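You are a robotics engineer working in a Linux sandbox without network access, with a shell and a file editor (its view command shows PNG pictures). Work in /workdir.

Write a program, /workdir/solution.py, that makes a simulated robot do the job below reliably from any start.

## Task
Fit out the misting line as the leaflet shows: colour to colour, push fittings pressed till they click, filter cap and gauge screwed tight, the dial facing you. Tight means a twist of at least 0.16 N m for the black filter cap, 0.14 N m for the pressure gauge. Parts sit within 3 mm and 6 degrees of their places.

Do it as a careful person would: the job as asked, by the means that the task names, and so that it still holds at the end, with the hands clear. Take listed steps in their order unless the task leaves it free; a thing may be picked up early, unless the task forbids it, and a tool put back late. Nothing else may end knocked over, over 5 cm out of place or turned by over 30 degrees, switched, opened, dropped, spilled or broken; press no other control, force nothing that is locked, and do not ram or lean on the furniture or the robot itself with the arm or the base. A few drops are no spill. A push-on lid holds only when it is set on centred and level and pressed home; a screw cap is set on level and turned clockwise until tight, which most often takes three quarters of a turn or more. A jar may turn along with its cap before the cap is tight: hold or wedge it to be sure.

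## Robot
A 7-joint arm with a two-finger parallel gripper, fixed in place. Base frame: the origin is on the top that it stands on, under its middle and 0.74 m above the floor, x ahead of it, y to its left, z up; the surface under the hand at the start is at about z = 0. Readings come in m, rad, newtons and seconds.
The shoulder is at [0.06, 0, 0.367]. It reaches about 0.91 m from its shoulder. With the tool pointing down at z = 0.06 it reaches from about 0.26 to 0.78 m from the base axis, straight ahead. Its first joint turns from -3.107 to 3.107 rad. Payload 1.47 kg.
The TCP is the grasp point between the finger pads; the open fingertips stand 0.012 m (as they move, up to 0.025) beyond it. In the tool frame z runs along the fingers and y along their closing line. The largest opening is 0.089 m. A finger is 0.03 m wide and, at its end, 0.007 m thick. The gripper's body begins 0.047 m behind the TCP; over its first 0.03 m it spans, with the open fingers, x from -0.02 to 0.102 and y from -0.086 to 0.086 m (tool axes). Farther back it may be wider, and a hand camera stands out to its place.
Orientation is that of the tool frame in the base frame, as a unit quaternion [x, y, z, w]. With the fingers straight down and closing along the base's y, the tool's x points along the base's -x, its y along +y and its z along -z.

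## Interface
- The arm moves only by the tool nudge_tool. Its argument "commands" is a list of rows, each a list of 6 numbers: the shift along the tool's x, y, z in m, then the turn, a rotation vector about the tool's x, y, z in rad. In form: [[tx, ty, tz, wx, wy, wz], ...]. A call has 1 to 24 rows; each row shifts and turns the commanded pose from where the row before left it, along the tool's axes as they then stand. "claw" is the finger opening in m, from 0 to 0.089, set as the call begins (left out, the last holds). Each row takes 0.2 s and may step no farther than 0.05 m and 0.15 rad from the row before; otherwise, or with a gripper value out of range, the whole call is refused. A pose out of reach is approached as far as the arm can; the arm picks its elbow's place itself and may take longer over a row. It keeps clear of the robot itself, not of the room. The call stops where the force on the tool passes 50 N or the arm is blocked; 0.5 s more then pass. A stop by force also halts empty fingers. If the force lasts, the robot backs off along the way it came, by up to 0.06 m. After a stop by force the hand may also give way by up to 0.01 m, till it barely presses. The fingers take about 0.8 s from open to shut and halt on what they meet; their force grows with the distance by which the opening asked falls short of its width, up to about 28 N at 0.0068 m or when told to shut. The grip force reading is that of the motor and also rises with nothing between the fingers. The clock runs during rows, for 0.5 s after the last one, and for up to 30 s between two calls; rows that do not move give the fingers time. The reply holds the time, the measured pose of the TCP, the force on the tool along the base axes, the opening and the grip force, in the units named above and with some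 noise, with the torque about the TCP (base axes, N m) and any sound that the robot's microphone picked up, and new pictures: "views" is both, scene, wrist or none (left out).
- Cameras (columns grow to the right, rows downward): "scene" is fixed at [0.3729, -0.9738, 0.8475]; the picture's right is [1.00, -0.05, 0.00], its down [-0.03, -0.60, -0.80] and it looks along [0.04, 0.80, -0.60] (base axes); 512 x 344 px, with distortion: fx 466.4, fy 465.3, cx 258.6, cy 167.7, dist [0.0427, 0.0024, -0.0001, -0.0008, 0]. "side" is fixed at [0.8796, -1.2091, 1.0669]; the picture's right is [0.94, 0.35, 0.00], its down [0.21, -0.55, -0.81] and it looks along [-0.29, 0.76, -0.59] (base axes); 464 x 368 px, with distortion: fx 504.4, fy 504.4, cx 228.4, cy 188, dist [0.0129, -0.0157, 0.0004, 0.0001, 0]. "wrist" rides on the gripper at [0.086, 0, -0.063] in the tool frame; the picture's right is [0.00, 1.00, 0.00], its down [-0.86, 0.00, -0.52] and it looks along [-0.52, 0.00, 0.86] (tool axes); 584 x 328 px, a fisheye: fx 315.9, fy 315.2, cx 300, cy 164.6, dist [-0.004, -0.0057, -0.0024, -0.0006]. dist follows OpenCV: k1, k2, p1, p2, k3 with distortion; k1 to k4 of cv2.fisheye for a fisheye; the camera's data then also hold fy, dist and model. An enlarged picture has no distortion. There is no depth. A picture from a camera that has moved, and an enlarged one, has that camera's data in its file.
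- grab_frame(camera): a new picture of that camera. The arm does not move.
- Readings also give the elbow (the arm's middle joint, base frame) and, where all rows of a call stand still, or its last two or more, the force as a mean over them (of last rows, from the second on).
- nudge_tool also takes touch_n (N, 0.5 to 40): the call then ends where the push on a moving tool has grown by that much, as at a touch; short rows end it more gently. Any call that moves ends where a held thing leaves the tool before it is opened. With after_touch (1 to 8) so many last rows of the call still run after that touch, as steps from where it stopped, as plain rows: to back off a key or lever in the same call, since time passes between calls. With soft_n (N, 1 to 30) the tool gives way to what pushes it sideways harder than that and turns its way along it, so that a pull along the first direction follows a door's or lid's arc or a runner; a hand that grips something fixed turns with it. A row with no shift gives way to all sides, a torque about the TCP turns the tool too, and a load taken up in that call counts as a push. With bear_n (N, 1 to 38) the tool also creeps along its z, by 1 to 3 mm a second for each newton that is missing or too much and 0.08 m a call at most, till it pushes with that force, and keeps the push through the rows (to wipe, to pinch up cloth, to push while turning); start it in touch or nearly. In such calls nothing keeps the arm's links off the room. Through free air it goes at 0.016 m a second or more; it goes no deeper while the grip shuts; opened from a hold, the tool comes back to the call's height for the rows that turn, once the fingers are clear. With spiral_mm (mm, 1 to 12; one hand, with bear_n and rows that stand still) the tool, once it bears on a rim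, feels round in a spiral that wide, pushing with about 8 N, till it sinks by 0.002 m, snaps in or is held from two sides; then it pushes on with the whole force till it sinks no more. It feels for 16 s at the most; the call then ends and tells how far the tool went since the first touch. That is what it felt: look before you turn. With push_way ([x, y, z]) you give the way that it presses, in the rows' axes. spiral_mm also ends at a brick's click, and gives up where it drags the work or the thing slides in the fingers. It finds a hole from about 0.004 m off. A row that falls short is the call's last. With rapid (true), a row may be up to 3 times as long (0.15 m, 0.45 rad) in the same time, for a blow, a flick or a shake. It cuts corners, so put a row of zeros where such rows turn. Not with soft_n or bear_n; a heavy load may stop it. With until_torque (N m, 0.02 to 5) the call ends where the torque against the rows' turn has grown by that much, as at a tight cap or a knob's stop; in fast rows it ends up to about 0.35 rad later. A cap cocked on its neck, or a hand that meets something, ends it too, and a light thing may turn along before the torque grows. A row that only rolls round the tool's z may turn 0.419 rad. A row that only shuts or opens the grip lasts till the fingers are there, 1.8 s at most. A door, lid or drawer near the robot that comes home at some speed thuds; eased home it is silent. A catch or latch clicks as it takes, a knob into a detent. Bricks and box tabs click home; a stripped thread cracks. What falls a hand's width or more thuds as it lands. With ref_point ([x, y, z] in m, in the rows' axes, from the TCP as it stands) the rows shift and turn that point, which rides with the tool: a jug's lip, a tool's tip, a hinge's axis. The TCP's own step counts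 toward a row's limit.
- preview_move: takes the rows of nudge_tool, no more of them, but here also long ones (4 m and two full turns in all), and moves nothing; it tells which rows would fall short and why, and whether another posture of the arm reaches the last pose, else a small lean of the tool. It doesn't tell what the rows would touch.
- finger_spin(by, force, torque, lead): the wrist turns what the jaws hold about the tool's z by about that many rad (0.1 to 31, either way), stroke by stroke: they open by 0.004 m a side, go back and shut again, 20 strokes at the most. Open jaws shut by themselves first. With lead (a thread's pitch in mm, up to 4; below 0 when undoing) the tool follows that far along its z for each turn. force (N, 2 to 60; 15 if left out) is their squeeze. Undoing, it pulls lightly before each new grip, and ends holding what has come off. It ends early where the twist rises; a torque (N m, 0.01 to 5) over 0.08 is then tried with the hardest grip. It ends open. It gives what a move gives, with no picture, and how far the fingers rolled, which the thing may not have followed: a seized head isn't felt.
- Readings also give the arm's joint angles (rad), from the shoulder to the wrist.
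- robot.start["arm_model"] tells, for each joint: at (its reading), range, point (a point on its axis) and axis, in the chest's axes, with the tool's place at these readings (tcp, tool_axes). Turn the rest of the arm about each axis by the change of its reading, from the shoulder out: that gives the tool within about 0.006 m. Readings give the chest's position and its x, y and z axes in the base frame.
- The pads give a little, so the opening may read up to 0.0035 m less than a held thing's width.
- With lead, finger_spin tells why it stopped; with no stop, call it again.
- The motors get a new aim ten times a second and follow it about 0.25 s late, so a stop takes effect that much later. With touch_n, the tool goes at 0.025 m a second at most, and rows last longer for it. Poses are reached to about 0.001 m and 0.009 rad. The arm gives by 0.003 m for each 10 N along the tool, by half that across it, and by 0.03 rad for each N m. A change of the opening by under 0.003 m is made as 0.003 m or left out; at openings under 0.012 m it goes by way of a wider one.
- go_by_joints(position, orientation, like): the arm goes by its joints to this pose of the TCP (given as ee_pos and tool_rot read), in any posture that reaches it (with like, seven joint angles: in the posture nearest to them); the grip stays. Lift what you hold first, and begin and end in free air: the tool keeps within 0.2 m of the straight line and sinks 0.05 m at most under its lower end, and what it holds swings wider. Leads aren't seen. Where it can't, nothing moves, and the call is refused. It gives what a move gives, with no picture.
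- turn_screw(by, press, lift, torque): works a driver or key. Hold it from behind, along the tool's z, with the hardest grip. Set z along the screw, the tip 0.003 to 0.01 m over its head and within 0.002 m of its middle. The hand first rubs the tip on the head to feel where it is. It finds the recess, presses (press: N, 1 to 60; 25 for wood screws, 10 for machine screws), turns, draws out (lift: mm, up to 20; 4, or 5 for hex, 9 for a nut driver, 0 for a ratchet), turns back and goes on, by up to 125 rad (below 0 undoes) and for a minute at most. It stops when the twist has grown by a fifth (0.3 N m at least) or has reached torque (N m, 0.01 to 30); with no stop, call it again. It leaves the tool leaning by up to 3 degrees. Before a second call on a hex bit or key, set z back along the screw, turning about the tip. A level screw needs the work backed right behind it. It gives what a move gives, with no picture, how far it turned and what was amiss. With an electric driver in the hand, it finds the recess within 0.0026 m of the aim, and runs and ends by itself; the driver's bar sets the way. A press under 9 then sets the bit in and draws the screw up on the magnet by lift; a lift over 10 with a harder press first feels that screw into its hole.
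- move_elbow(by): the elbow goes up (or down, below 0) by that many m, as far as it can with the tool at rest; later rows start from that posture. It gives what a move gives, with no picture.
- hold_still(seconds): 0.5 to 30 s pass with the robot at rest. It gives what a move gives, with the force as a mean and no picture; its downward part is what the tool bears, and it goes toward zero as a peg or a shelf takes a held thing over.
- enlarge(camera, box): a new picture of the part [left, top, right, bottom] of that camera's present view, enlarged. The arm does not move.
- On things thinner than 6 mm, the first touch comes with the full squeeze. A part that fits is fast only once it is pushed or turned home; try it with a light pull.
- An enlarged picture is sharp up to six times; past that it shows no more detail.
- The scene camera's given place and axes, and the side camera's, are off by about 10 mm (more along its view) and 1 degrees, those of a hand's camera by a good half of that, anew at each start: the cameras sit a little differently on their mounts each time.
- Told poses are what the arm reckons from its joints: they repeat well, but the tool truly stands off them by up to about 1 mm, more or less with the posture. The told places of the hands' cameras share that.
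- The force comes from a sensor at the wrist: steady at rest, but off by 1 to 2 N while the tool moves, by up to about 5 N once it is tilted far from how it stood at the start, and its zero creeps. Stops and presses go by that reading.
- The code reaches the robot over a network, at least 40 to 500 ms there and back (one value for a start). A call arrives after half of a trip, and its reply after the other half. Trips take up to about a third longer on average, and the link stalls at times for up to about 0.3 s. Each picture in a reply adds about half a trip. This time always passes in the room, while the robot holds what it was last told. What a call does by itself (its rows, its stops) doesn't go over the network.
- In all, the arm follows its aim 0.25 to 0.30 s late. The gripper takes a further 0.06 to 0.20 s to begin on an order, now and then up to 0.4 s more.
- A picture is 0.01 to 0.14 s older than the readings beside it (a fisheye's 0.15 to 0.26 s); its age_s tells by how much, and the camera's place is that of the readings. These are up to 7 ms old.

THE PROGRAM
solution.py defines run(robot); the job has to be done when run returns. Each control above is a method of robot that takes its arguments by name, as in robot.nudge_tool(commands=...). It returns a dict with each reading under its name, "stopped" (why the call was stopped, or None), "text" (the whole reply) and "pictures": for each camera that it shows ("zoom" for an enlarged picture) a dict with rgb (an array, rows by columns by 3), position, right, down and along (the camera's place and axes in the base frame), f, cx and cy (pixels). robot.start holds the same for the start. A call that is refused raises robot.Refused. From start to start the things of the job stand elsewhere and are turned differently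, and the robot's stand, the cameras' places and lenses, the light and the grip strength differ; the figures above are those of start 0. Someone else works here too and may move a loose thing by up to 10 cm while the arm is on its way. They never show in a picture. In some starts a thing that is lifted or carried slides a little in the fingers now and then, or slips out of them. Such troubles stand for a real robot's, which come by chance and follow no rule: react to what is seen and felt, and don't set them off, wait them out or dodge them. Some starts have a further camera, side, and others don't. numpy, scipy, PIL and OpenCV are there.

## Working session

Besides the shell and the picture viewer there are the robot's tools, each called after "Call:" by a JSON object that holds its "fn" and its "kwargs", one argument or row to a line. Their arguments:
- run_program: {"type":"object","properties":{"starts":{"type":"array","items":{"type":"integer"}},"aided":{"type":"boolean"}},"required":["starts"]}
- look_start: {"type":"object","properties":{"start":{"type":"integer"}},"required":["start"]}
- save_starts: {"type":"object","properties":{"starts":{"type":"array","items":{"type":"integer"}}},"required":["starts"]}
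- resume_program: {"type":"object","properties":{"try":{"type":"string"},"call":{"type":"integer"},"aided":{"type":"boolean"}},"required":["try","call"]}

Start 0 reads:
clock: 0.0
ee_pos: [0.3825, 0.1328, 0.3771]
tool_rot: [0.0, 1.0, 0.0, 0.0]
wrist_force: [0.0, 0.0, 0.0]
ft_torque: [0.0, 0.0, 0.0]
opening: 0.0889
gripper_force: 0.1
joint angles: [1.222, -0.585, -0.667, 2.304, -0.358, 1.333, -2.412]
elbow: [0.0469, -0.131, 0.634]
chest position: [-0.0001, 0.0001, 0.3671]
chest axes: [[1.0, 0.0, 0.0], [0.0, 1.0, 0.0], [0.0, 0.0, 1.0]]
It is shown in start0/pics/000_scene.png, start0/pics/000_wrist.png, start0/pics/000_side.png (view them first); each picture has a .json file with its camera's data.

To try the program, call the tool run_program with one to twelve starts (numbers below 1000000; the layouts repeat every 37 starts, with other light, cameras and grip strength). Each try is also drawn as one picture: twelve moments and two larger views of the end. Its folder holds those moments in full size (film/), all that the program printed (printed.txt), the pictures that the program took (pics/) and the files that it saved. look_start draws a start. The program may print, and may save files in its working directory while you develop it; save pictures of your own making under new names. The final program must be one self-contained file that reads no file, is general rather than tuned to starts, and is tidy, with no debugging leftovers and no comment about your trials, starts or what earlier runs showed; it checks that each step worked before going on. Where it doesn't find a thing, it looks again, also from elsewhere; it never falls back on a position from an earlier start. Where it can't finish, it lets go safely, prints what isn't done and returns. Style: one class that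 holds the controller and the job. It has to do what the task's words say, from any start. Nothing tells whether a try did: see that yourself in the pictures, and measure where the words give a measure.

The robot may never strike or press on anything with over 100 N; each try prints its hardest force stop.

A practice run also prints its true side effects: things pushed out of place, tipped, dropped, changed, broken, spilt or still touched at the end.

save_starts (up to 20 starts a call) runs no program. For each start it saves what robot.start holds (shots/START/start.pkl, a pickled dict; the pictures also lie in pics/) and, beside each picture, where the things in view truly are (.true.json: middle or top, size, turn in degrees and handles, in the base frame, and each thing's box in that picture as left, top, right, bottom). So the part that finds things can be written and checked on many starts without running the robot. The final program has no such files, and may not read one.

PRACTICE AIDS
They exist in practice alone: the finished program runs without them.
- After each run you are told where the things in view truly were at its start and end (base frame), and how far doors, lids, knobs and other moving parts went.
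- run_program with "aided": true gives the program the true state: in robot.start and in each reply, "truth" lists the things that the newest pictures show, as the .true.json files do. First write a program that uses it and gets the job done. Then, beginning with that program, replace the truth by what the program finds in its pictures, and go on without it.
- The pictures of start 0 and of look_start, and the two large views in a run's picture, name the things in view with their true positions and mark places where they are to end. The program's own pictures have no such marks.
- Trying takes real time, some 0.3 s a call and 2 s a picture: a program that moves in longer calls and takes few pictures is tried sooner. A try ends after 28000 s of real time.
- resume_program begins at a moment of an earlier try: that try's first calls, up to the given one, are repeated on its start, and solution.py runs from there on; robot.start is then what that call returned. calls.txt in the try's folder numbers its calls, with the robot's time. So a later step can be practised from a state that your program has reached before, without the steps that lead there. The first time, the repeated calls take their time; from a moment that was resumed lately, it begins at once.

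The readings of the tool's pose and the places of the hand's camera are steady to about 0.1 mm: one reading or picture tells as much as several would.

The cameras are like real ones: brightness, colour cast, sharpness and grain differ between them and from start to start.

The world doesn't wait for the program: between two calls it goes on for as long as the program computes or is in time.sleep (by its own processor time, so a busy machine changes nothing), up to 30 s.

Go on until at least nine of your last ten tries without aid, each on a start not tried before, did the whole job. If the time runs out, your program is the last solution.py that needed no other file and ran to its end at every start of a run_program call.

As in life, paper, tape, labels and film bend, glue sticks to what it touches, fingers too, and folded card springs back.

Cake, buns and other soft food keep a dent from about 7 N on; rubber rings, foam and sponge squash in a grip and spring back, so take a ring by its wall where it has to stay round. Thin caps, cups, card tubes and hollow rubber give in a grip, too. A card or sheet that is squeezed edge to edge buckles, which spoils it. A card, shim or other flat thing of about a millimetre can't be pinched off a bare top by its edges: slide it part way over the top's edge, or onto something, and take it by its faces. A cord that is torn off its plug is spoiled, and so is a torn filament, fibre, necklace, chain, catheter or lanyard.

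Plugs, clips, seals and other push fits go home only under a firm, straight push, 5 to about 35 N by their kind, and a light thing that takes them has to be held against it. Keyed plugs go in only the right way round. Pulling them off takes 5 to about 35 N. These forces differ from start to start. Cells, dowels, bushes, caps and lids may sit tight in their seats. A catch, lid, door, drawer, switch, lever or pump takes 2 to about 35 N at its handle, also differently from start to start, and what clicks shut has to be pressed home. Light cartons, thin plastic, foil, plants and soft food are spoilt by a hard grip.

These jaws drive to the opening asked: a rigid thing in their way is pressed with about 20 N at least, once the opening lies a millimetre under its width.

```bash
cd /workdir; ls -laR . | head -50; cat start0/pics/*.json; nproc; free -g; python3 -c "import cv2, scipy, numpy; print(cv2.__version__, scipy.__version__, numpy.__version__)"; pip list 2>/dev/null
```

```text
.:
total 16
drwxr-xr-x  4 agent agent 4096 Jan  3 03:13 .
drwxr-xr-x 22 root  root  4096 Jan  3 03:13 ..
drwxr-xr-x  2 agent agent 4096 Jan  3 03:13 pics
drwxr-xr-x  3 agent agent 4096 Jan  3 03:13 start0

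./pics:
total 8
drwxr-xr-x 2 agent agent 4096 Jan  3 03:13 .
drwxr-xr-x 4 agent agent 4096 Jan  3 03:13 ..

./start0:
total 12
drwxr-xr-x 3 agent agent 4096 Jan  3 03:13 .
drwxr-xr-x 4 agent agent 4096 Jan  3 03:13 ..
drwxr-xr-x 2 agent agent 4096 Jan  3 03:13 pics

./start0/pics:
total 808
drwxr-xr-x 2 agent agent   4096 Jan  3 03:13 .
drwxr-xr-x 3 agent agent   4096 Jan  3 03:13 ..
-rw-r--r-- 1 agent agent    278 Jan  1  1970 000_scene.json
-rw-r--r-- 1 agent agent 276807 Jan  1  1970 000_scene.png
-rw-r--r-- 1 agent agent    276 Jan  1  1970 000_side.json
-rw-r--r-- 1 agent agent 241762 Jan  1  1970 000_side.png
-rw-r--r-- 1 agent agent    274 Jan  1  1970 000_wrist.json
-rw-r--r-- 1 agent agent 280829 Jan  1  1970 000_wrist.png
{"position": [0.3729, -0.9738, 0.8475], "right": [0.9989, -0.0469, 0.0], "down": [-0.0281, -0.5981, -0.8009], "along": [0.0375, 0.8001, -0.5987], "f": 466.4, "cx": 258.6, "cy": 167.7, "fy": 465.3, "dist": [0.0427, 0.0024, -0.0001, -0.0008, 0], "model": "radial", "age_s": 0.086}{"position": [0.8796, -1.2091, 1.0669], "right": [0.9358, 0.3526, 0.0], "down": [0.2066, -0.5482, -0.8104], "along": [-0.2858, 0.7583, -0.5859], "f": 504.4, "cx": 228.4, "cy": 188.0, "fy": 504.4, "dist": [0.0129, -0.0157, 0.0004, 0.0001, 0], "model": "radial", "age_s": 0.076}{"position": [0.2973, 0.1326, 0.4401], "right": [-0.0008, 1.0, -0.0006], "down": [0.8556, 0.001, 0.5177], "along": [0.5177, -0.0001, -0.8556], "f": 315.9, "cx": 300.0, "cy": 164.6, "fy": 315.2, "dist": [-0.004, -0.0057, -0.0024, -0.0006], "model": "fisheye", "age_s": 0.166}2
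               total        used        free      shared  buff/cache   available
Mem:               3           0           3           0           0           3
Swap:              0           0           0
4.12.0 1.16.1 2.3.5
```

View /workdir/start0/pics/000_scene.png

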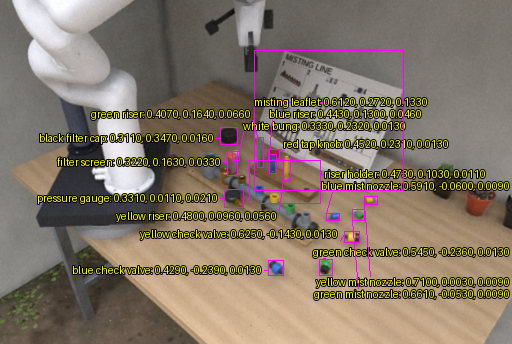

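View /workdir/start0/pics/000_wrist.png

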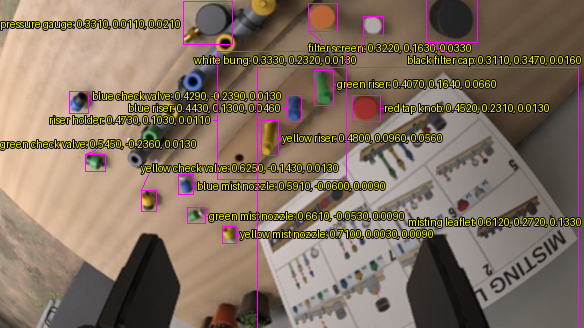

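View /workdir/start0/pics/000_side.png

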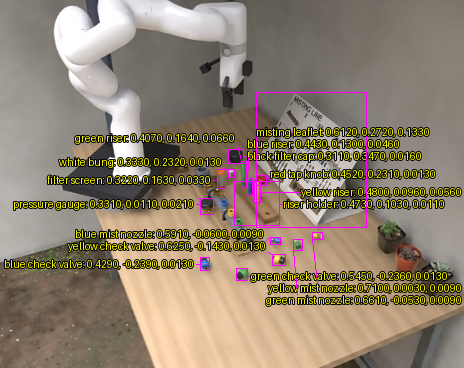

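Call:
{"fn": "save_starts", "kwargs": {
  "starts": [0,1,2,3,4,5,6,7,8,9,10,11]
}}

```text
shots/0: start.pkl, pics/000_scene.true.json, pics/000_wrist.true.json, pics/000_side.true.json
shots/1: start.pkl, pics/000_scene.true.json, pics/000_wrist.true.json, pics/000_side.true.json
shots/2: start.pkl, pics/000_scene.true.json, pics/000_wrist.true.json, pics/000_side.true.json
shots/3: start.pkl, pics/000_scene.true.json, pics/000_wrist.true.json, pics/000_side.true.json
shots/4: start.pkl, pics/000_scene.true.json, pics/000_wrist.true.json, pics/000_side.true.json
shots/5: start.pkl, pics/000_scene.true.json, pics/000_wrist.true.json, pics/000_side.true.json
shots/6: start.pkl, pics/000_scene.true.json, pics/000_wrist.true.json, pics/000_side.true.json
shots/7: start.pkl, pics/000_scene.true.json, pics/000_wrist.true.json, pics/000_side.true.json
shots/8: start.pkl, pics/000_scene.true.json, pics/000_wrist.true.json, pics/000_side.true.json
shots/9: start.pkl, pics/000_scene.true.json, pics/000_wrist.true.json, pics/000_side.true.json
shots/10: start.pkl, pics/000_scene.true.json, pics/000_wrist.true.json, pics/000_side.true.json
shots/11: start.pkl, pics/000_scene.true.json, pics/000_wrist.true.json, pics/000_side.true.json
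```

```bash
cd /workdir; ls shots/0 shots/0/pics; cat shots/0/pics/000_scene.true.json; echo; python3 -c "
import pickle
d=pickle.load(open('shots/0/start.pkl','rb'))
for k,v in d.items():
    if k=='pictures':
        for c,p in v.items(): print(c,{a:(b if a!='rgb' else b.shape) for a,b in p.items()})
    else: print(k,v)
"
```

```text
shots/0:
pics
start.pkl

shots/0/pics:
000_scene.json
000_scene.png
000_scene.true.json
000_side.json
000_side.png
000_side.true.json
000_wrist.json
000_wrist.png
000_wrist.true.json
{"time_s": 0.0, "things": [{"name": "filter screen", "centre": [0.322, 0.163, 0.033], "size": [0.03, 0.03, 0.066], "yaw": -127.0, "tilt": 0, "foot_top_z": [0.0, 0.066], "box": [227, 151, 237, 175]}, {"name": "black filter cap", "centre": [0.311, 0.347, 0.016], "size": [0.056, 0.056, 0.032], "yaw": 86.0, "tilt": 0, "foot_top_z": [0.0, 0.032], "box": [220, 127, 237, 144]}, {"name": "pressure gauge", "centre": [0.331, 0.011, 0.021], "size": [0.044, 0.02, 0.07], "yaw": -148.0, "tilt": 90, "foot_top_z": [0.011, 0.031], "box": [224, 189, 243, 207]}, {"name": "red tap knob", "centre": [0.452, 0.231, 0.013], "size": [0.036, 0.036, 0.025], "yaw": -164.0, "tilt": 0, "foot_top_z": [0.0, 0.025], "box": [268, 149, 279, 160]}, {"name": "white bung", "centre": [0.333, 0.232, 0.013], "size": [0.022, 0.022, 0.026], "yaw": 130.0, "tilt": 0, "foot_top_z": [0.0, 0.026], "box": [232, 151, 239, 160]}, {"name": "blue riser", "centre": [0.443, 0.13, 0.046], "size": [0.018, 0.018, 0.074], "yaw": -43.0, "tilt": 0, "foot_top_z": [0.009, 0.083], "box": [269, 154, 276, 173]}, {"name": "yellow riser", "centre": [0.48, 0.096, 0.056], "size": [0.018, 0.018, 0.094], "yaw": -43.0, "tilt": 0, "foot_top_z": [0.009, 0.103], "box": [283, 155, 290, 180]}, {"name": "green riser", "centre": [0.407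, 0.164, 0.066], "size": [0.018, 0.018, 0.114], "yaw": -43.0, "tilt": 0, "foot_top_z": [0.009, 0.123], "box": [257, 137, 263, 167]}, {"name": "blue check valve", "centre": [0.429, -0.239, 0.013], "size": [0.026, 0.026, 0.037], "yaw": 124.0, "tilt": 90, "foot_top_z": [0.0, 0.026], "box": [268, 260, 283, 275]}, {"name": "yellow check valve", "centre": [0.625, -0.143, 0.013], "size": [0.026, 0.026, 0.037], "yaw": -10.0, "tilt": 90, "foot_top_z": [0.0, 0.026], "box": [344, 231, 359, 242]}, {"name": "green check valve", "centre": [0.545, -0.236, 0.013], "size": [0.026, 0.026, 0.037], "yaw": -113.0, "tilt": 90, "foot_top_z": [0.0, 0.026], "box": [319, 259, 332, 275]}, {"name": "blue mist nozzle", "centre": [0.591, -0.06, 0.009], "size": [0.018, 0.018, 0.031], "yaw": -174.0, "tilt": 90, "foot_top_z": [0.0, 0.018], "box": [326, 213, 339, 220]}, {"name": "yellow mist nozzle", "centre": [0.71, 0.003, 0.009], "size": [0.018, 0.018, 0.031], "yaw": 9.0, "tilt": 90, "foot_top_z": [0.0, 0.018], "box": [364, 196, 377, 204]}, {"name": "green mist nozzle", "centre": [0.661, -0.053, 0.009], "size": [0.018, 0.018, 0.031], "yaw": 119.0, "tilt": 90, "foot_top_z": [0.0, 0.018], "box": [352, 209, 364, 220]}, {"name": "riser holder", "centre": [0.473, 0.103, 0.011], "size": [0.22, 0.056, 0.022], "yaw": -43.0, "tilt": 0, "foot_top_z": [0.0, 0.022], "box": [249, 160, 320, 203]}, {"name": "misting leaflet", "centre": [0.612, 0.272, 0.133], "size": [0.42, 0.193, 0.265], "yaw": -45.0, "tilt": 0, "foot_top_z": [0.0, 0.265], "box": [254, 50, 403, 190]}]}
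stopped None
text clock: 0.0
ee_pos: [0.3825, 0.1328, 0.3771]
tool_rot: [0.0, 1.0, 0.0, 0.0]
wrist_force: [0.0, 0.0, 0.0]
ft_torque: [0.0, 0.0, 0.0]
opening: 0.0889
gripper_force: 0.1
joint angles: [1.222, -0.585, -0.667, 2.304, -0.358, 1.333, -2.412]
elbow: [0.0469, -0.131, 0.634]
chest position: [-0.0001, 0.0001, 0.3671]
chest axes: [[1.0, 0.0, 0.0], [0.0, 1.0, 0.0], [0.0, 0.0, 1.0]]
clock 0.0
ee_pos [0.3825, 0.1328, 0.3771]
tool_rot [0.0, 1.0, 0.0, 0.0]
wrist_force [0.0, 0.0, 0.0]
ft_torque [0.0, 0.0, 0.0]
opening 0.0889
gripper_force 0.1
joint angles [1.222, -0.585, -0.667, 2.304, -0.358, 1.333, -2.412]
elbow [0.0469, -0.131, 0.634]
chest position [-0.0001, 0.0001, 0.3671]
chest axes [[1.0, 0.0, 0.0], [0.0, 1.0, 0.0], [0.0, 0.0, 1.0]]
scene {'position': array([ 0.3729, -0.9738,  0.8475]), 'right': array([ 0.9989, -0.0469,  0.    ]), 'down': array([-0.0281, -0.5981, -0.8009]), 'along': array([ 0.0375,  0.8001, -0.5987]), 'f': 466.4, 'cx': 258.6, 'cy': 167.7, 'fy': 465.3, 'dist': array([ 0.0427,  0.0024, -0.0001, -0.0008,  0.    ]), 'model': 'radial', 'age_s': 0.086, 'rgb': (344, 512, 3)}
wrist {'position': array([0.2973, 0.1326, 0.4401]), 'right': array([-8.e-04,  1.e+00, -6.e-04]), 'down': array([0.8556, 0.001 , 0.5177]), 'along': array([ 5.177e-01, -1.000e-04, -8.556e-01]), 'f': 315.9, 'cx': 300.0, 'cy': 164.6, 'fy': 315.2, 'dist': array([-0.004 , -0.0057, -0.0024, -0.0006]), 'model': 'fisheye', 'age_s': 0.166, 'rgb': (328, 584, 3)}
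side {'position': array([ 0.8796, -1.2091,  1.0669]), 'right': array([0.9358, 0.3526, 0.    ]), 'down': array([ 0.2066, -0.5482, -0.8104]), 'along': array([-0.2858,  0.7583, -0.5859]), 'f': 504.4, 'cx': 228.4, 'cy': 188.0, 'fy': 504.4, 'dist': array([ 0.0129, -0.0157,  0.0004,  0.0001,  0.    ]), 'model': 'radial', 'age_s': 0.076, 'rgb': (368, 464, 3)}
arm_model {'at': [1.22191, -0.58469, -0.66619, 2.30366, -0.35832, 1.33396, -2.41274], 'range': [[-3.05433, 3.05433], [-2.02458, 2.05949], [-3.05433, 3.05433], [-0.05236, 3.15905], [-3.05433, 3.05433], [-1.65806, 3.10669], [-3.05433, 3.05433]], 'point': [[0.06, 0.0, 0.0], [0.06, 0.0, 0.0], [0.0047, -0.152, 0.2444], [0.047, -0.1307, 0.2671], [0.326, 0.0823, 0.2571], [0.326, 0.0823, 0.2571], [0.3825, 0.1329, 0.16]], 'axis': [[0.0, 0.0, 1.0], [-0.9397, 0.3419, 0.0], [-0.1887, -0.5187, 0.8339], [-0.5627, 0.753, 0.3411], [0.7245, 0.6479, -0.2353], [-0.6666, 0.7454, 0.0002], [-0.0006, -0.0003, -1.0]], 'slides': [False, False, False, False, False, False, False], 'tcp': [0.3825, 0.1329, 0.0102], 'tool_axes': [[-1.0, -0.0007, 0.0006], [-0.0007, 1.0, -0.0003], [-0.0006, -0.0003, -1.0]]}
```

```bash
cd /workdir; mkdir -p v; python3 -c "
import cv2, numpy as np
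ims=[cv2.resize(cv2.imread(f'shots/0/pics/000_{c}.png'),None,fx=2.5,fy=2.5,interpolation=cv2.INTER_CUBIC) for c in ['scene','wrist']]
cv2.imwrite('v/a.png',ims[0]);cv2.imwrite('v/b.png',ims[1])
rows=[]
for r in range(4):
    rows.append(np.hstack([cv2.resize(cv2.imread(f'shots/{r*3+c}/pics/000_scene.png'),(512,344)) for c in range(3)]))
cv2.imwrite('v/c.png',np.vstack(rows))
rows=[]
for r in range(4):
    rows.append(np.hstack([cv2.resize(cv2.imread(f'shots/{r*3+c}/pics/000_wrist.png'),(584,328)) for c in range(3)]))
cv2.imwrite('v/d.png',np.vstack(rows))
"
```

```text
(no output)
```

View /workdir/v/a.png

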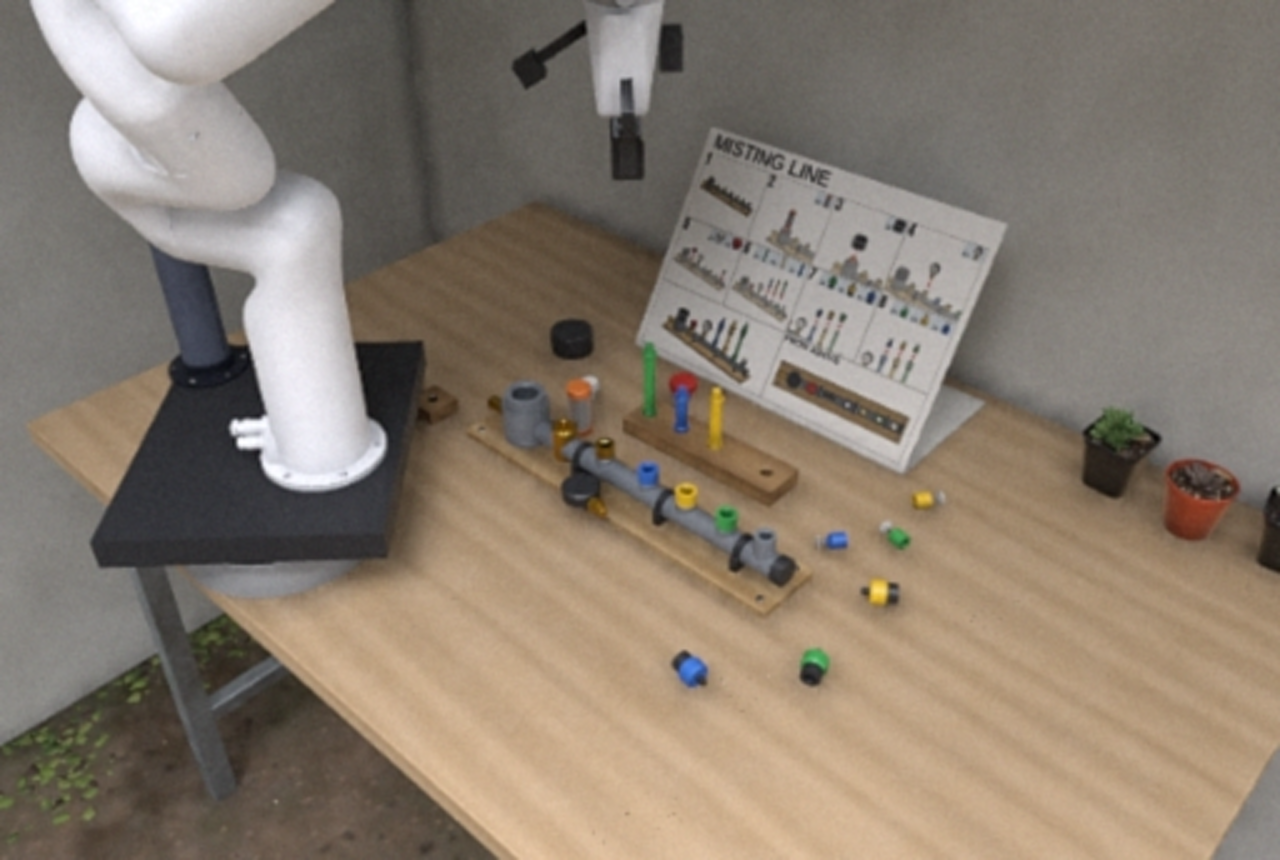

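View /workdir/v/b.png

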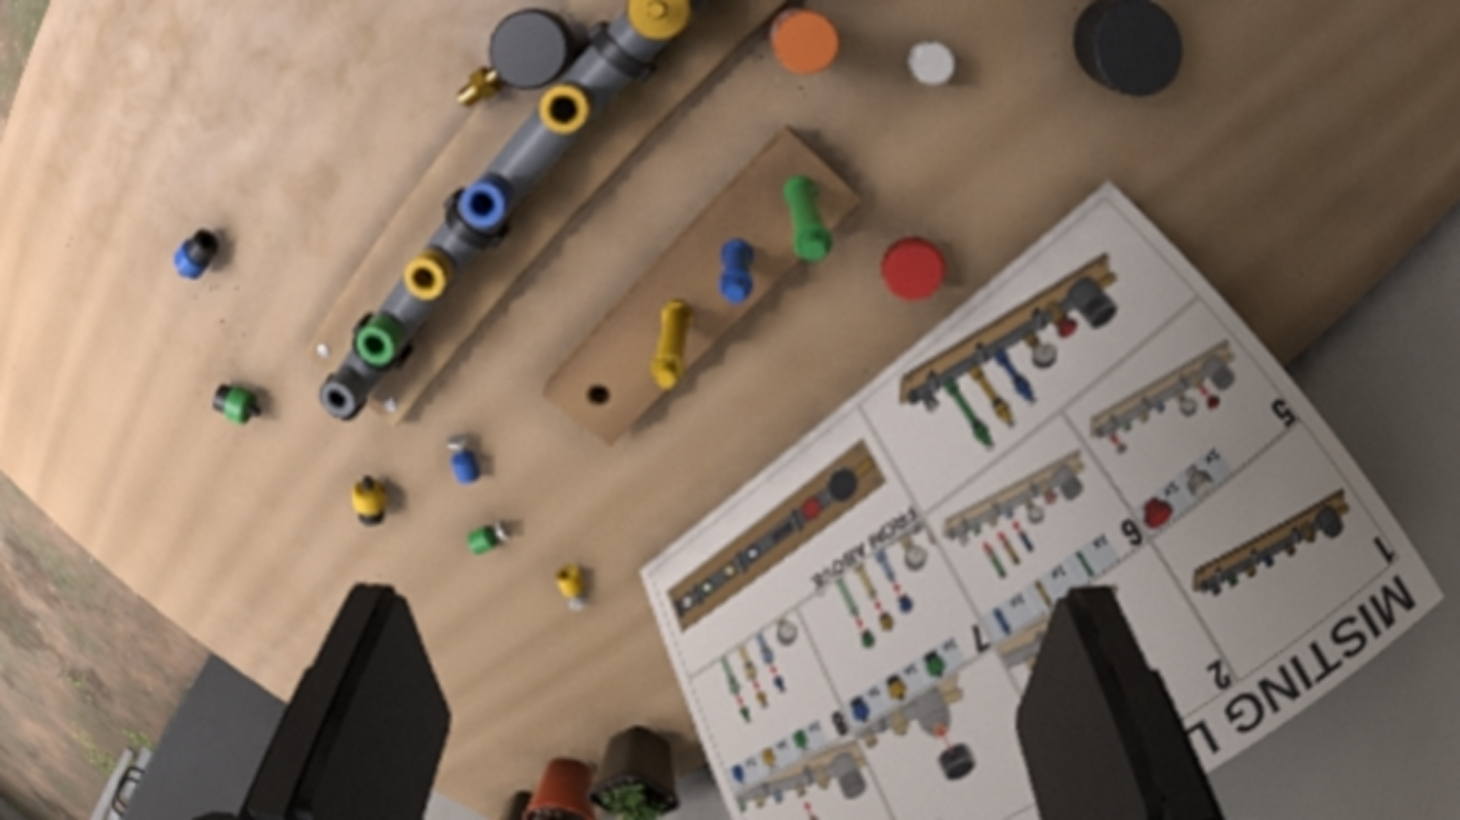

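View /workdir/v/c.png

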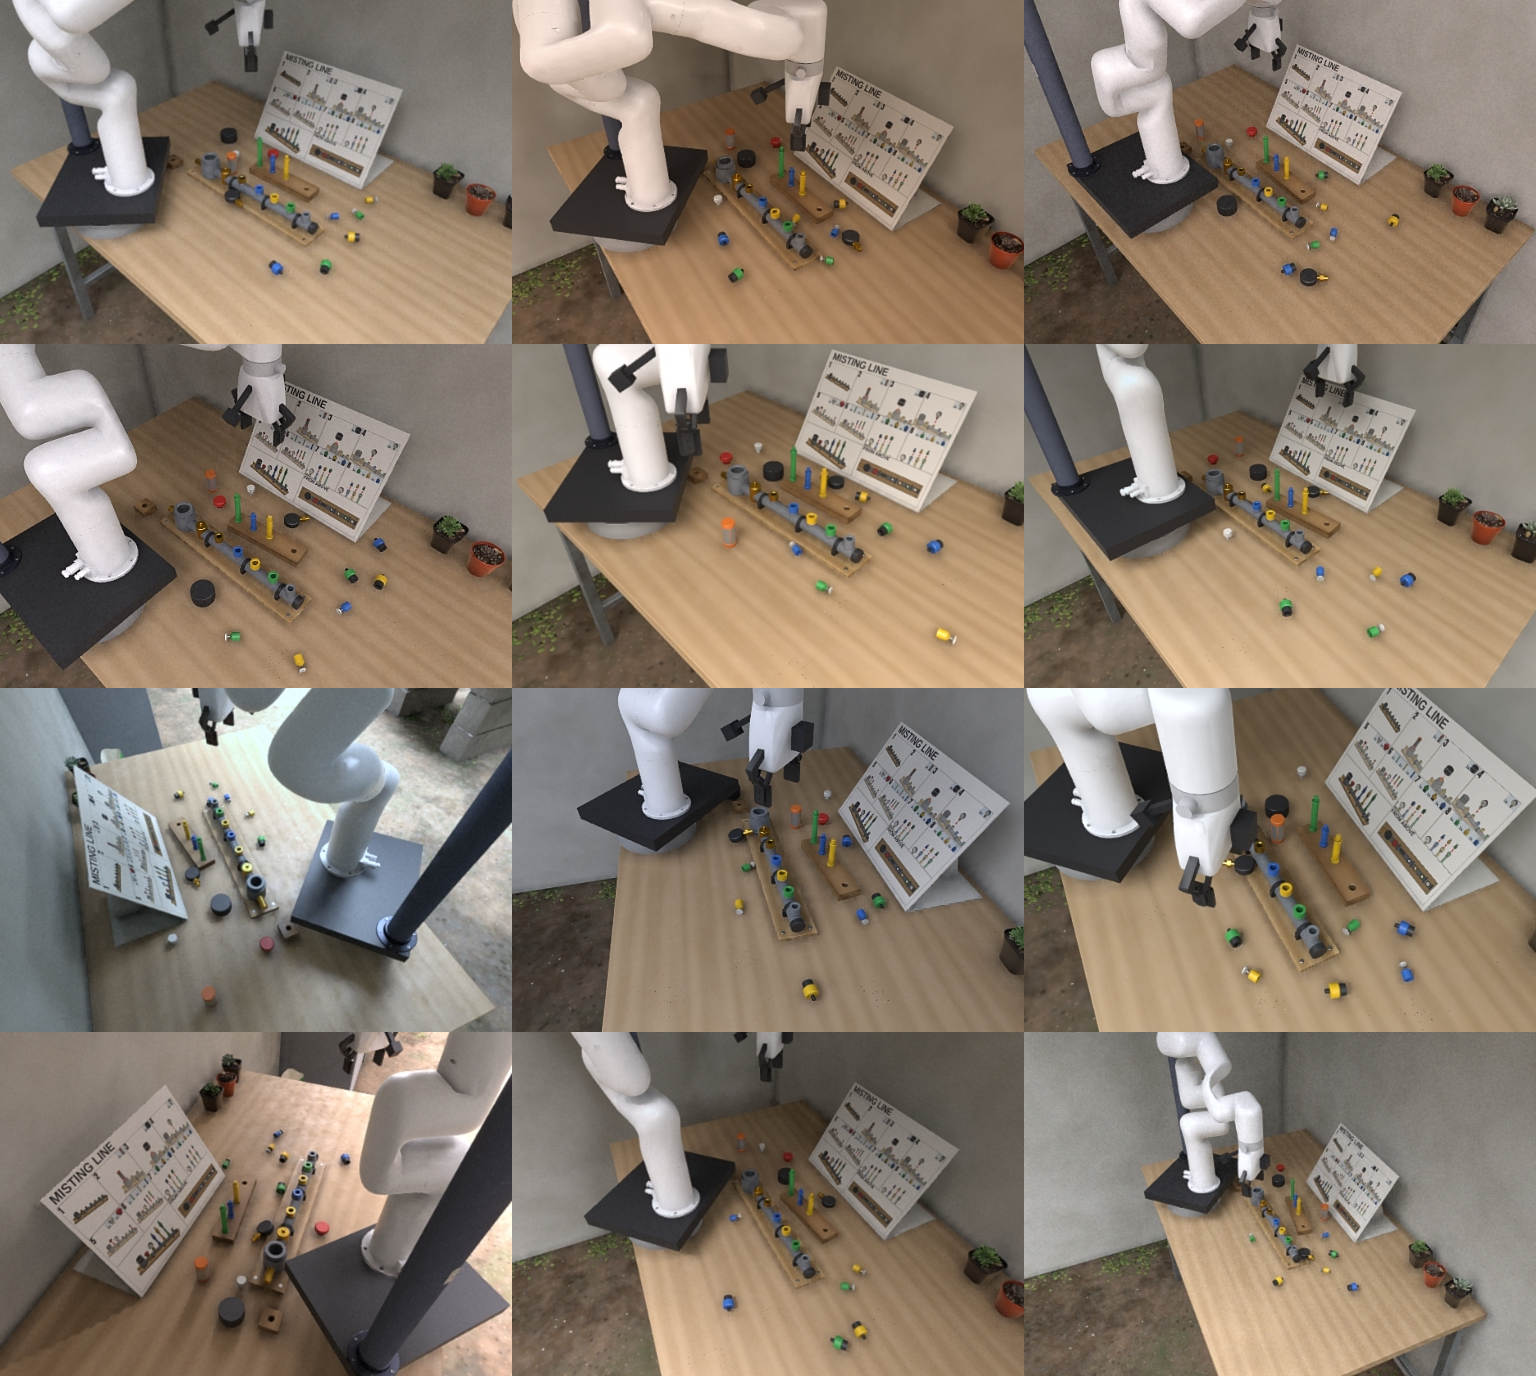

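View /workdir/v/d.png

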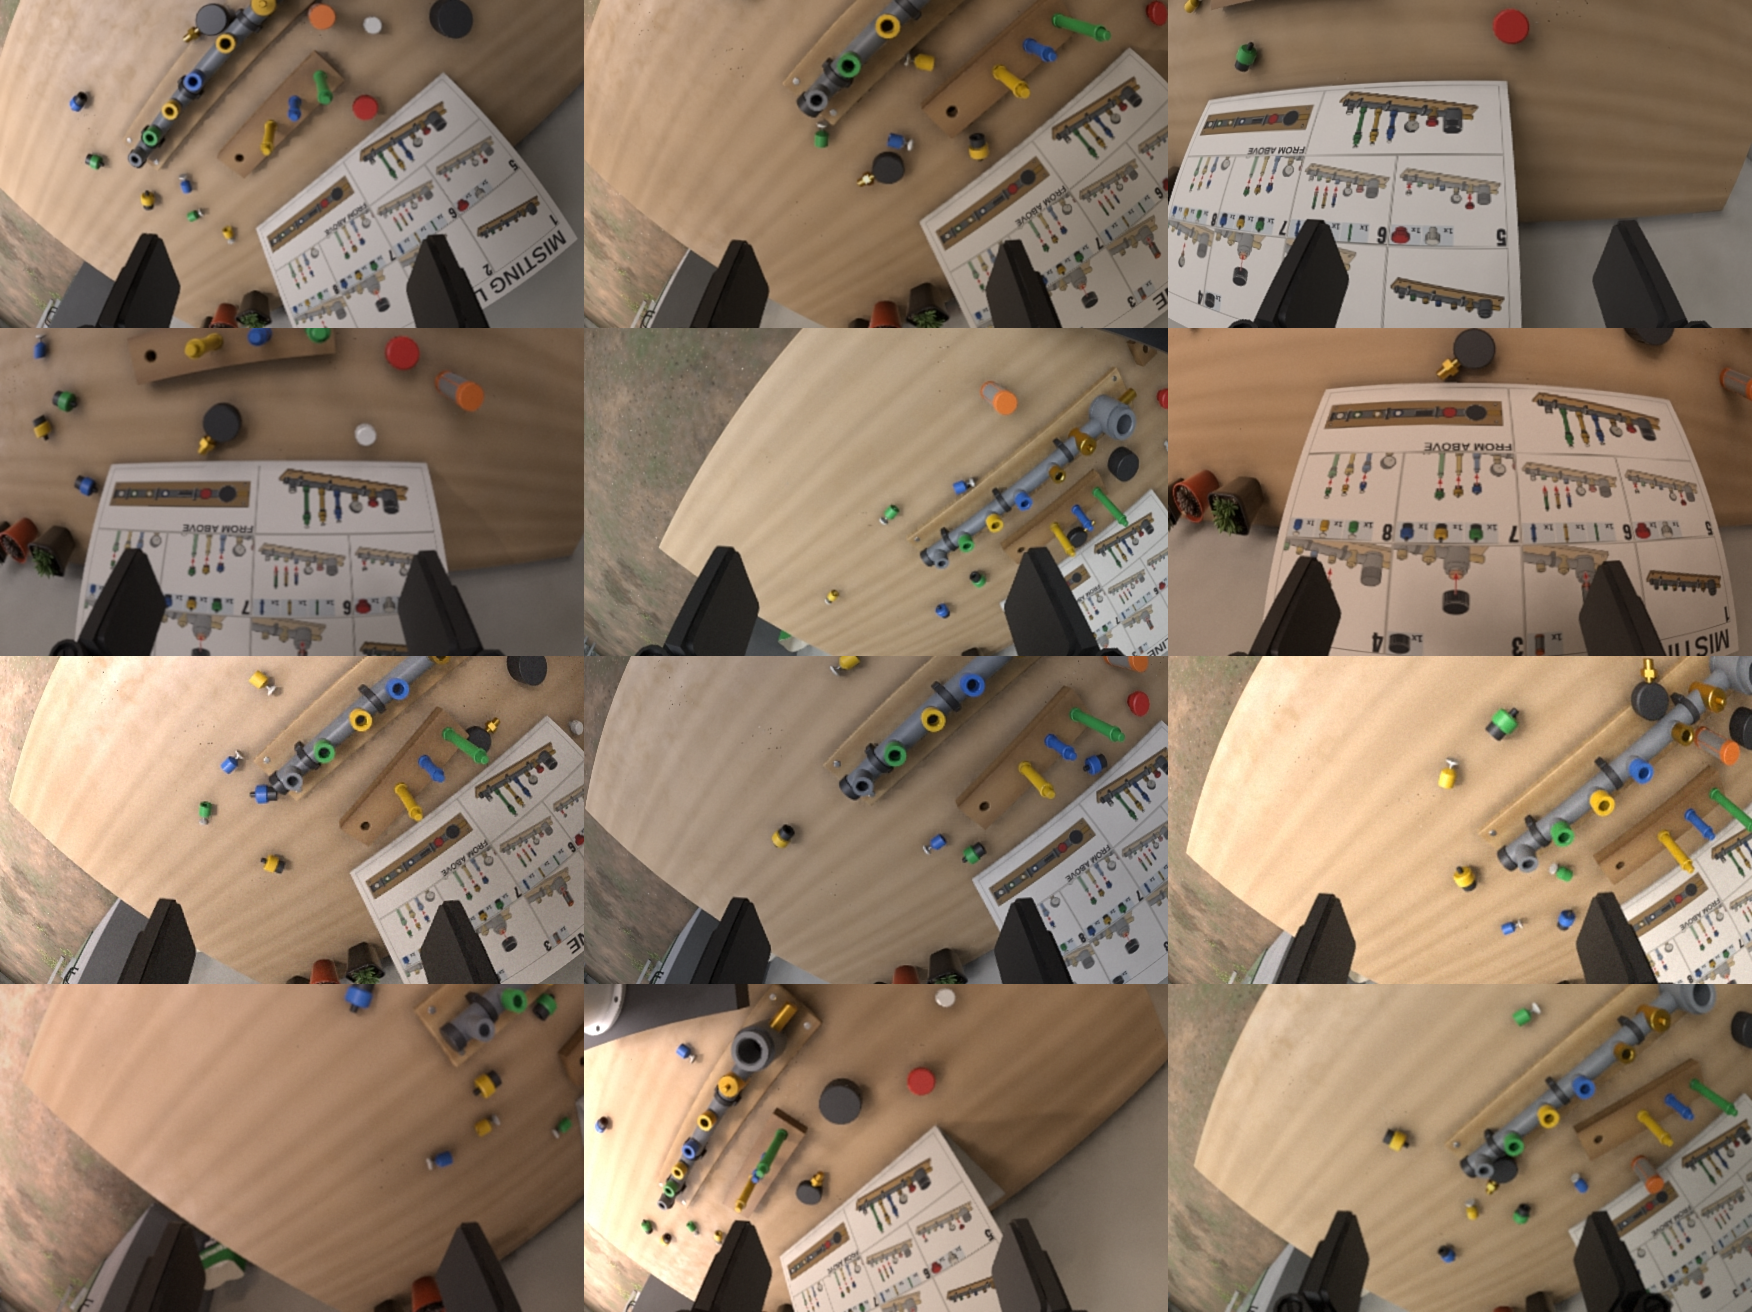

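Call:
{"fn": "save_starts", "kwargs": {
  "starts": [12,13,14,15,16,17,18,19,20,21,22,23,24,25,26,27,28,29,30,31]
}}

```text
shots/12: start.pkl, pics/000_scene.true.json, pics/000_wrist.true.json, pics/000_side.true.json
shots/13: start.pkl, pics/000_scene.true.json, pics/000_wrist.true.json, pics/000_side.true.json
shots/14: start.pkl, pics/000_scene.true.json, pics/000_wrist.true.json, pics/000_side.true.json
shots/15: start.pkl, pics/000_scene.true.json, pics/000_wrist.true.json, pics/000_side.true.json
shots/16: start.pkl, pics/000_scene.true.json, pics/000_wrist.true.json, pics/000_side.true.json
shots/17: start.pkl, pics/000_scene.true.json, pics/000_wrist.true.json, pics/000_side.true.json
shots/18: start.pkl, pics/000_scene.true.json, pics/000_wrist.true.json, pics/000_side.true.json
shots/19: start.pkl, pics/000_scene.true.json, pics/000_wrist.true.json, pics/000_side.true.json
shots/20: start.pkl, pics/000_scene.true.json, pics/000_wrist.true.json, pics/000_side.true.json
shots/21: start.pkl, pics/000_scene.true.json, pics/000_wrist.true.json, pics/000_side.true.json
shots/22: start.pkl, pics/000_scene.true.json, pics/000_wrist.true.json, pics/000_side.true.json
shots/23: start.pkl, pics/000_scene.true.json, pics/000_wrist.true.json, pics/000_side.true.json
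shots/24: start.pkl, pics/000_scene.true.json, pics/000_wrist.true.json, pics/000_side.true.json
shots/25: start.pkl, pics/000_scene.true.json, pics/000_wrist.true.json, pics/000_side.true.json
shots/26: start.pkl, pics/000_scene.true.json, pics/000_wrist.true.json, pics/000_side.true.json
shots/27: start.pkl, pics/000_scene.true.json, pics/000_wrist.true.json, pics/000_side.true.json
shots/28: start.pkl, pics/000_scene.true.json, pics/000_wrist.true.json, pics/000_side.true.json
shots/29: start.pkl, pics/000_scene.true.json, pics/000_wrist.true.json, pics/000_side.true.json
shots/30: start.pkl, pics/000_scene.true.json, pics/000_wrist.true.json, pics/000_side.true.json
shots/31: start.pkl, pics/000_scene.true.json, pics/000_wrist.true.json, pics/000_side.true.json
```

Call:
{"fn": "save_starts", "kwargs": {
  "starts": [32,33,34,35,36,37,38]
}}

```text
shots/32: start.pkl, pics/000_scene.true.json, pics/000_wrist.true.json, pics/000_side.true.json
shots/33: start.pkl, pics/000_scene.true.json, pics/000_wrist.true.json, pics/000_side.true.json
shots/34: start.pkl, pics/000_scene.true.json, pics/000_wrist.true.json, pics/000_side.true.json
shots/35: start.pkl, pics/000_scene.true.json, pics/000_wrist.true.json, pics/000_side.true.json
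shots/36: start.pkl, pics/000_scene.true.json, pics/000_wrist.true.json, pics/000_side.true.json
shots/37: start.pkl, pics/000_scene.true.json, pics/000_wrist.true.json, pics/000_side.true.json
shots/38: start.pkl, pics/000_scene.true.json, pics/000_wrist.true.json, pics/000_side.true.json
```

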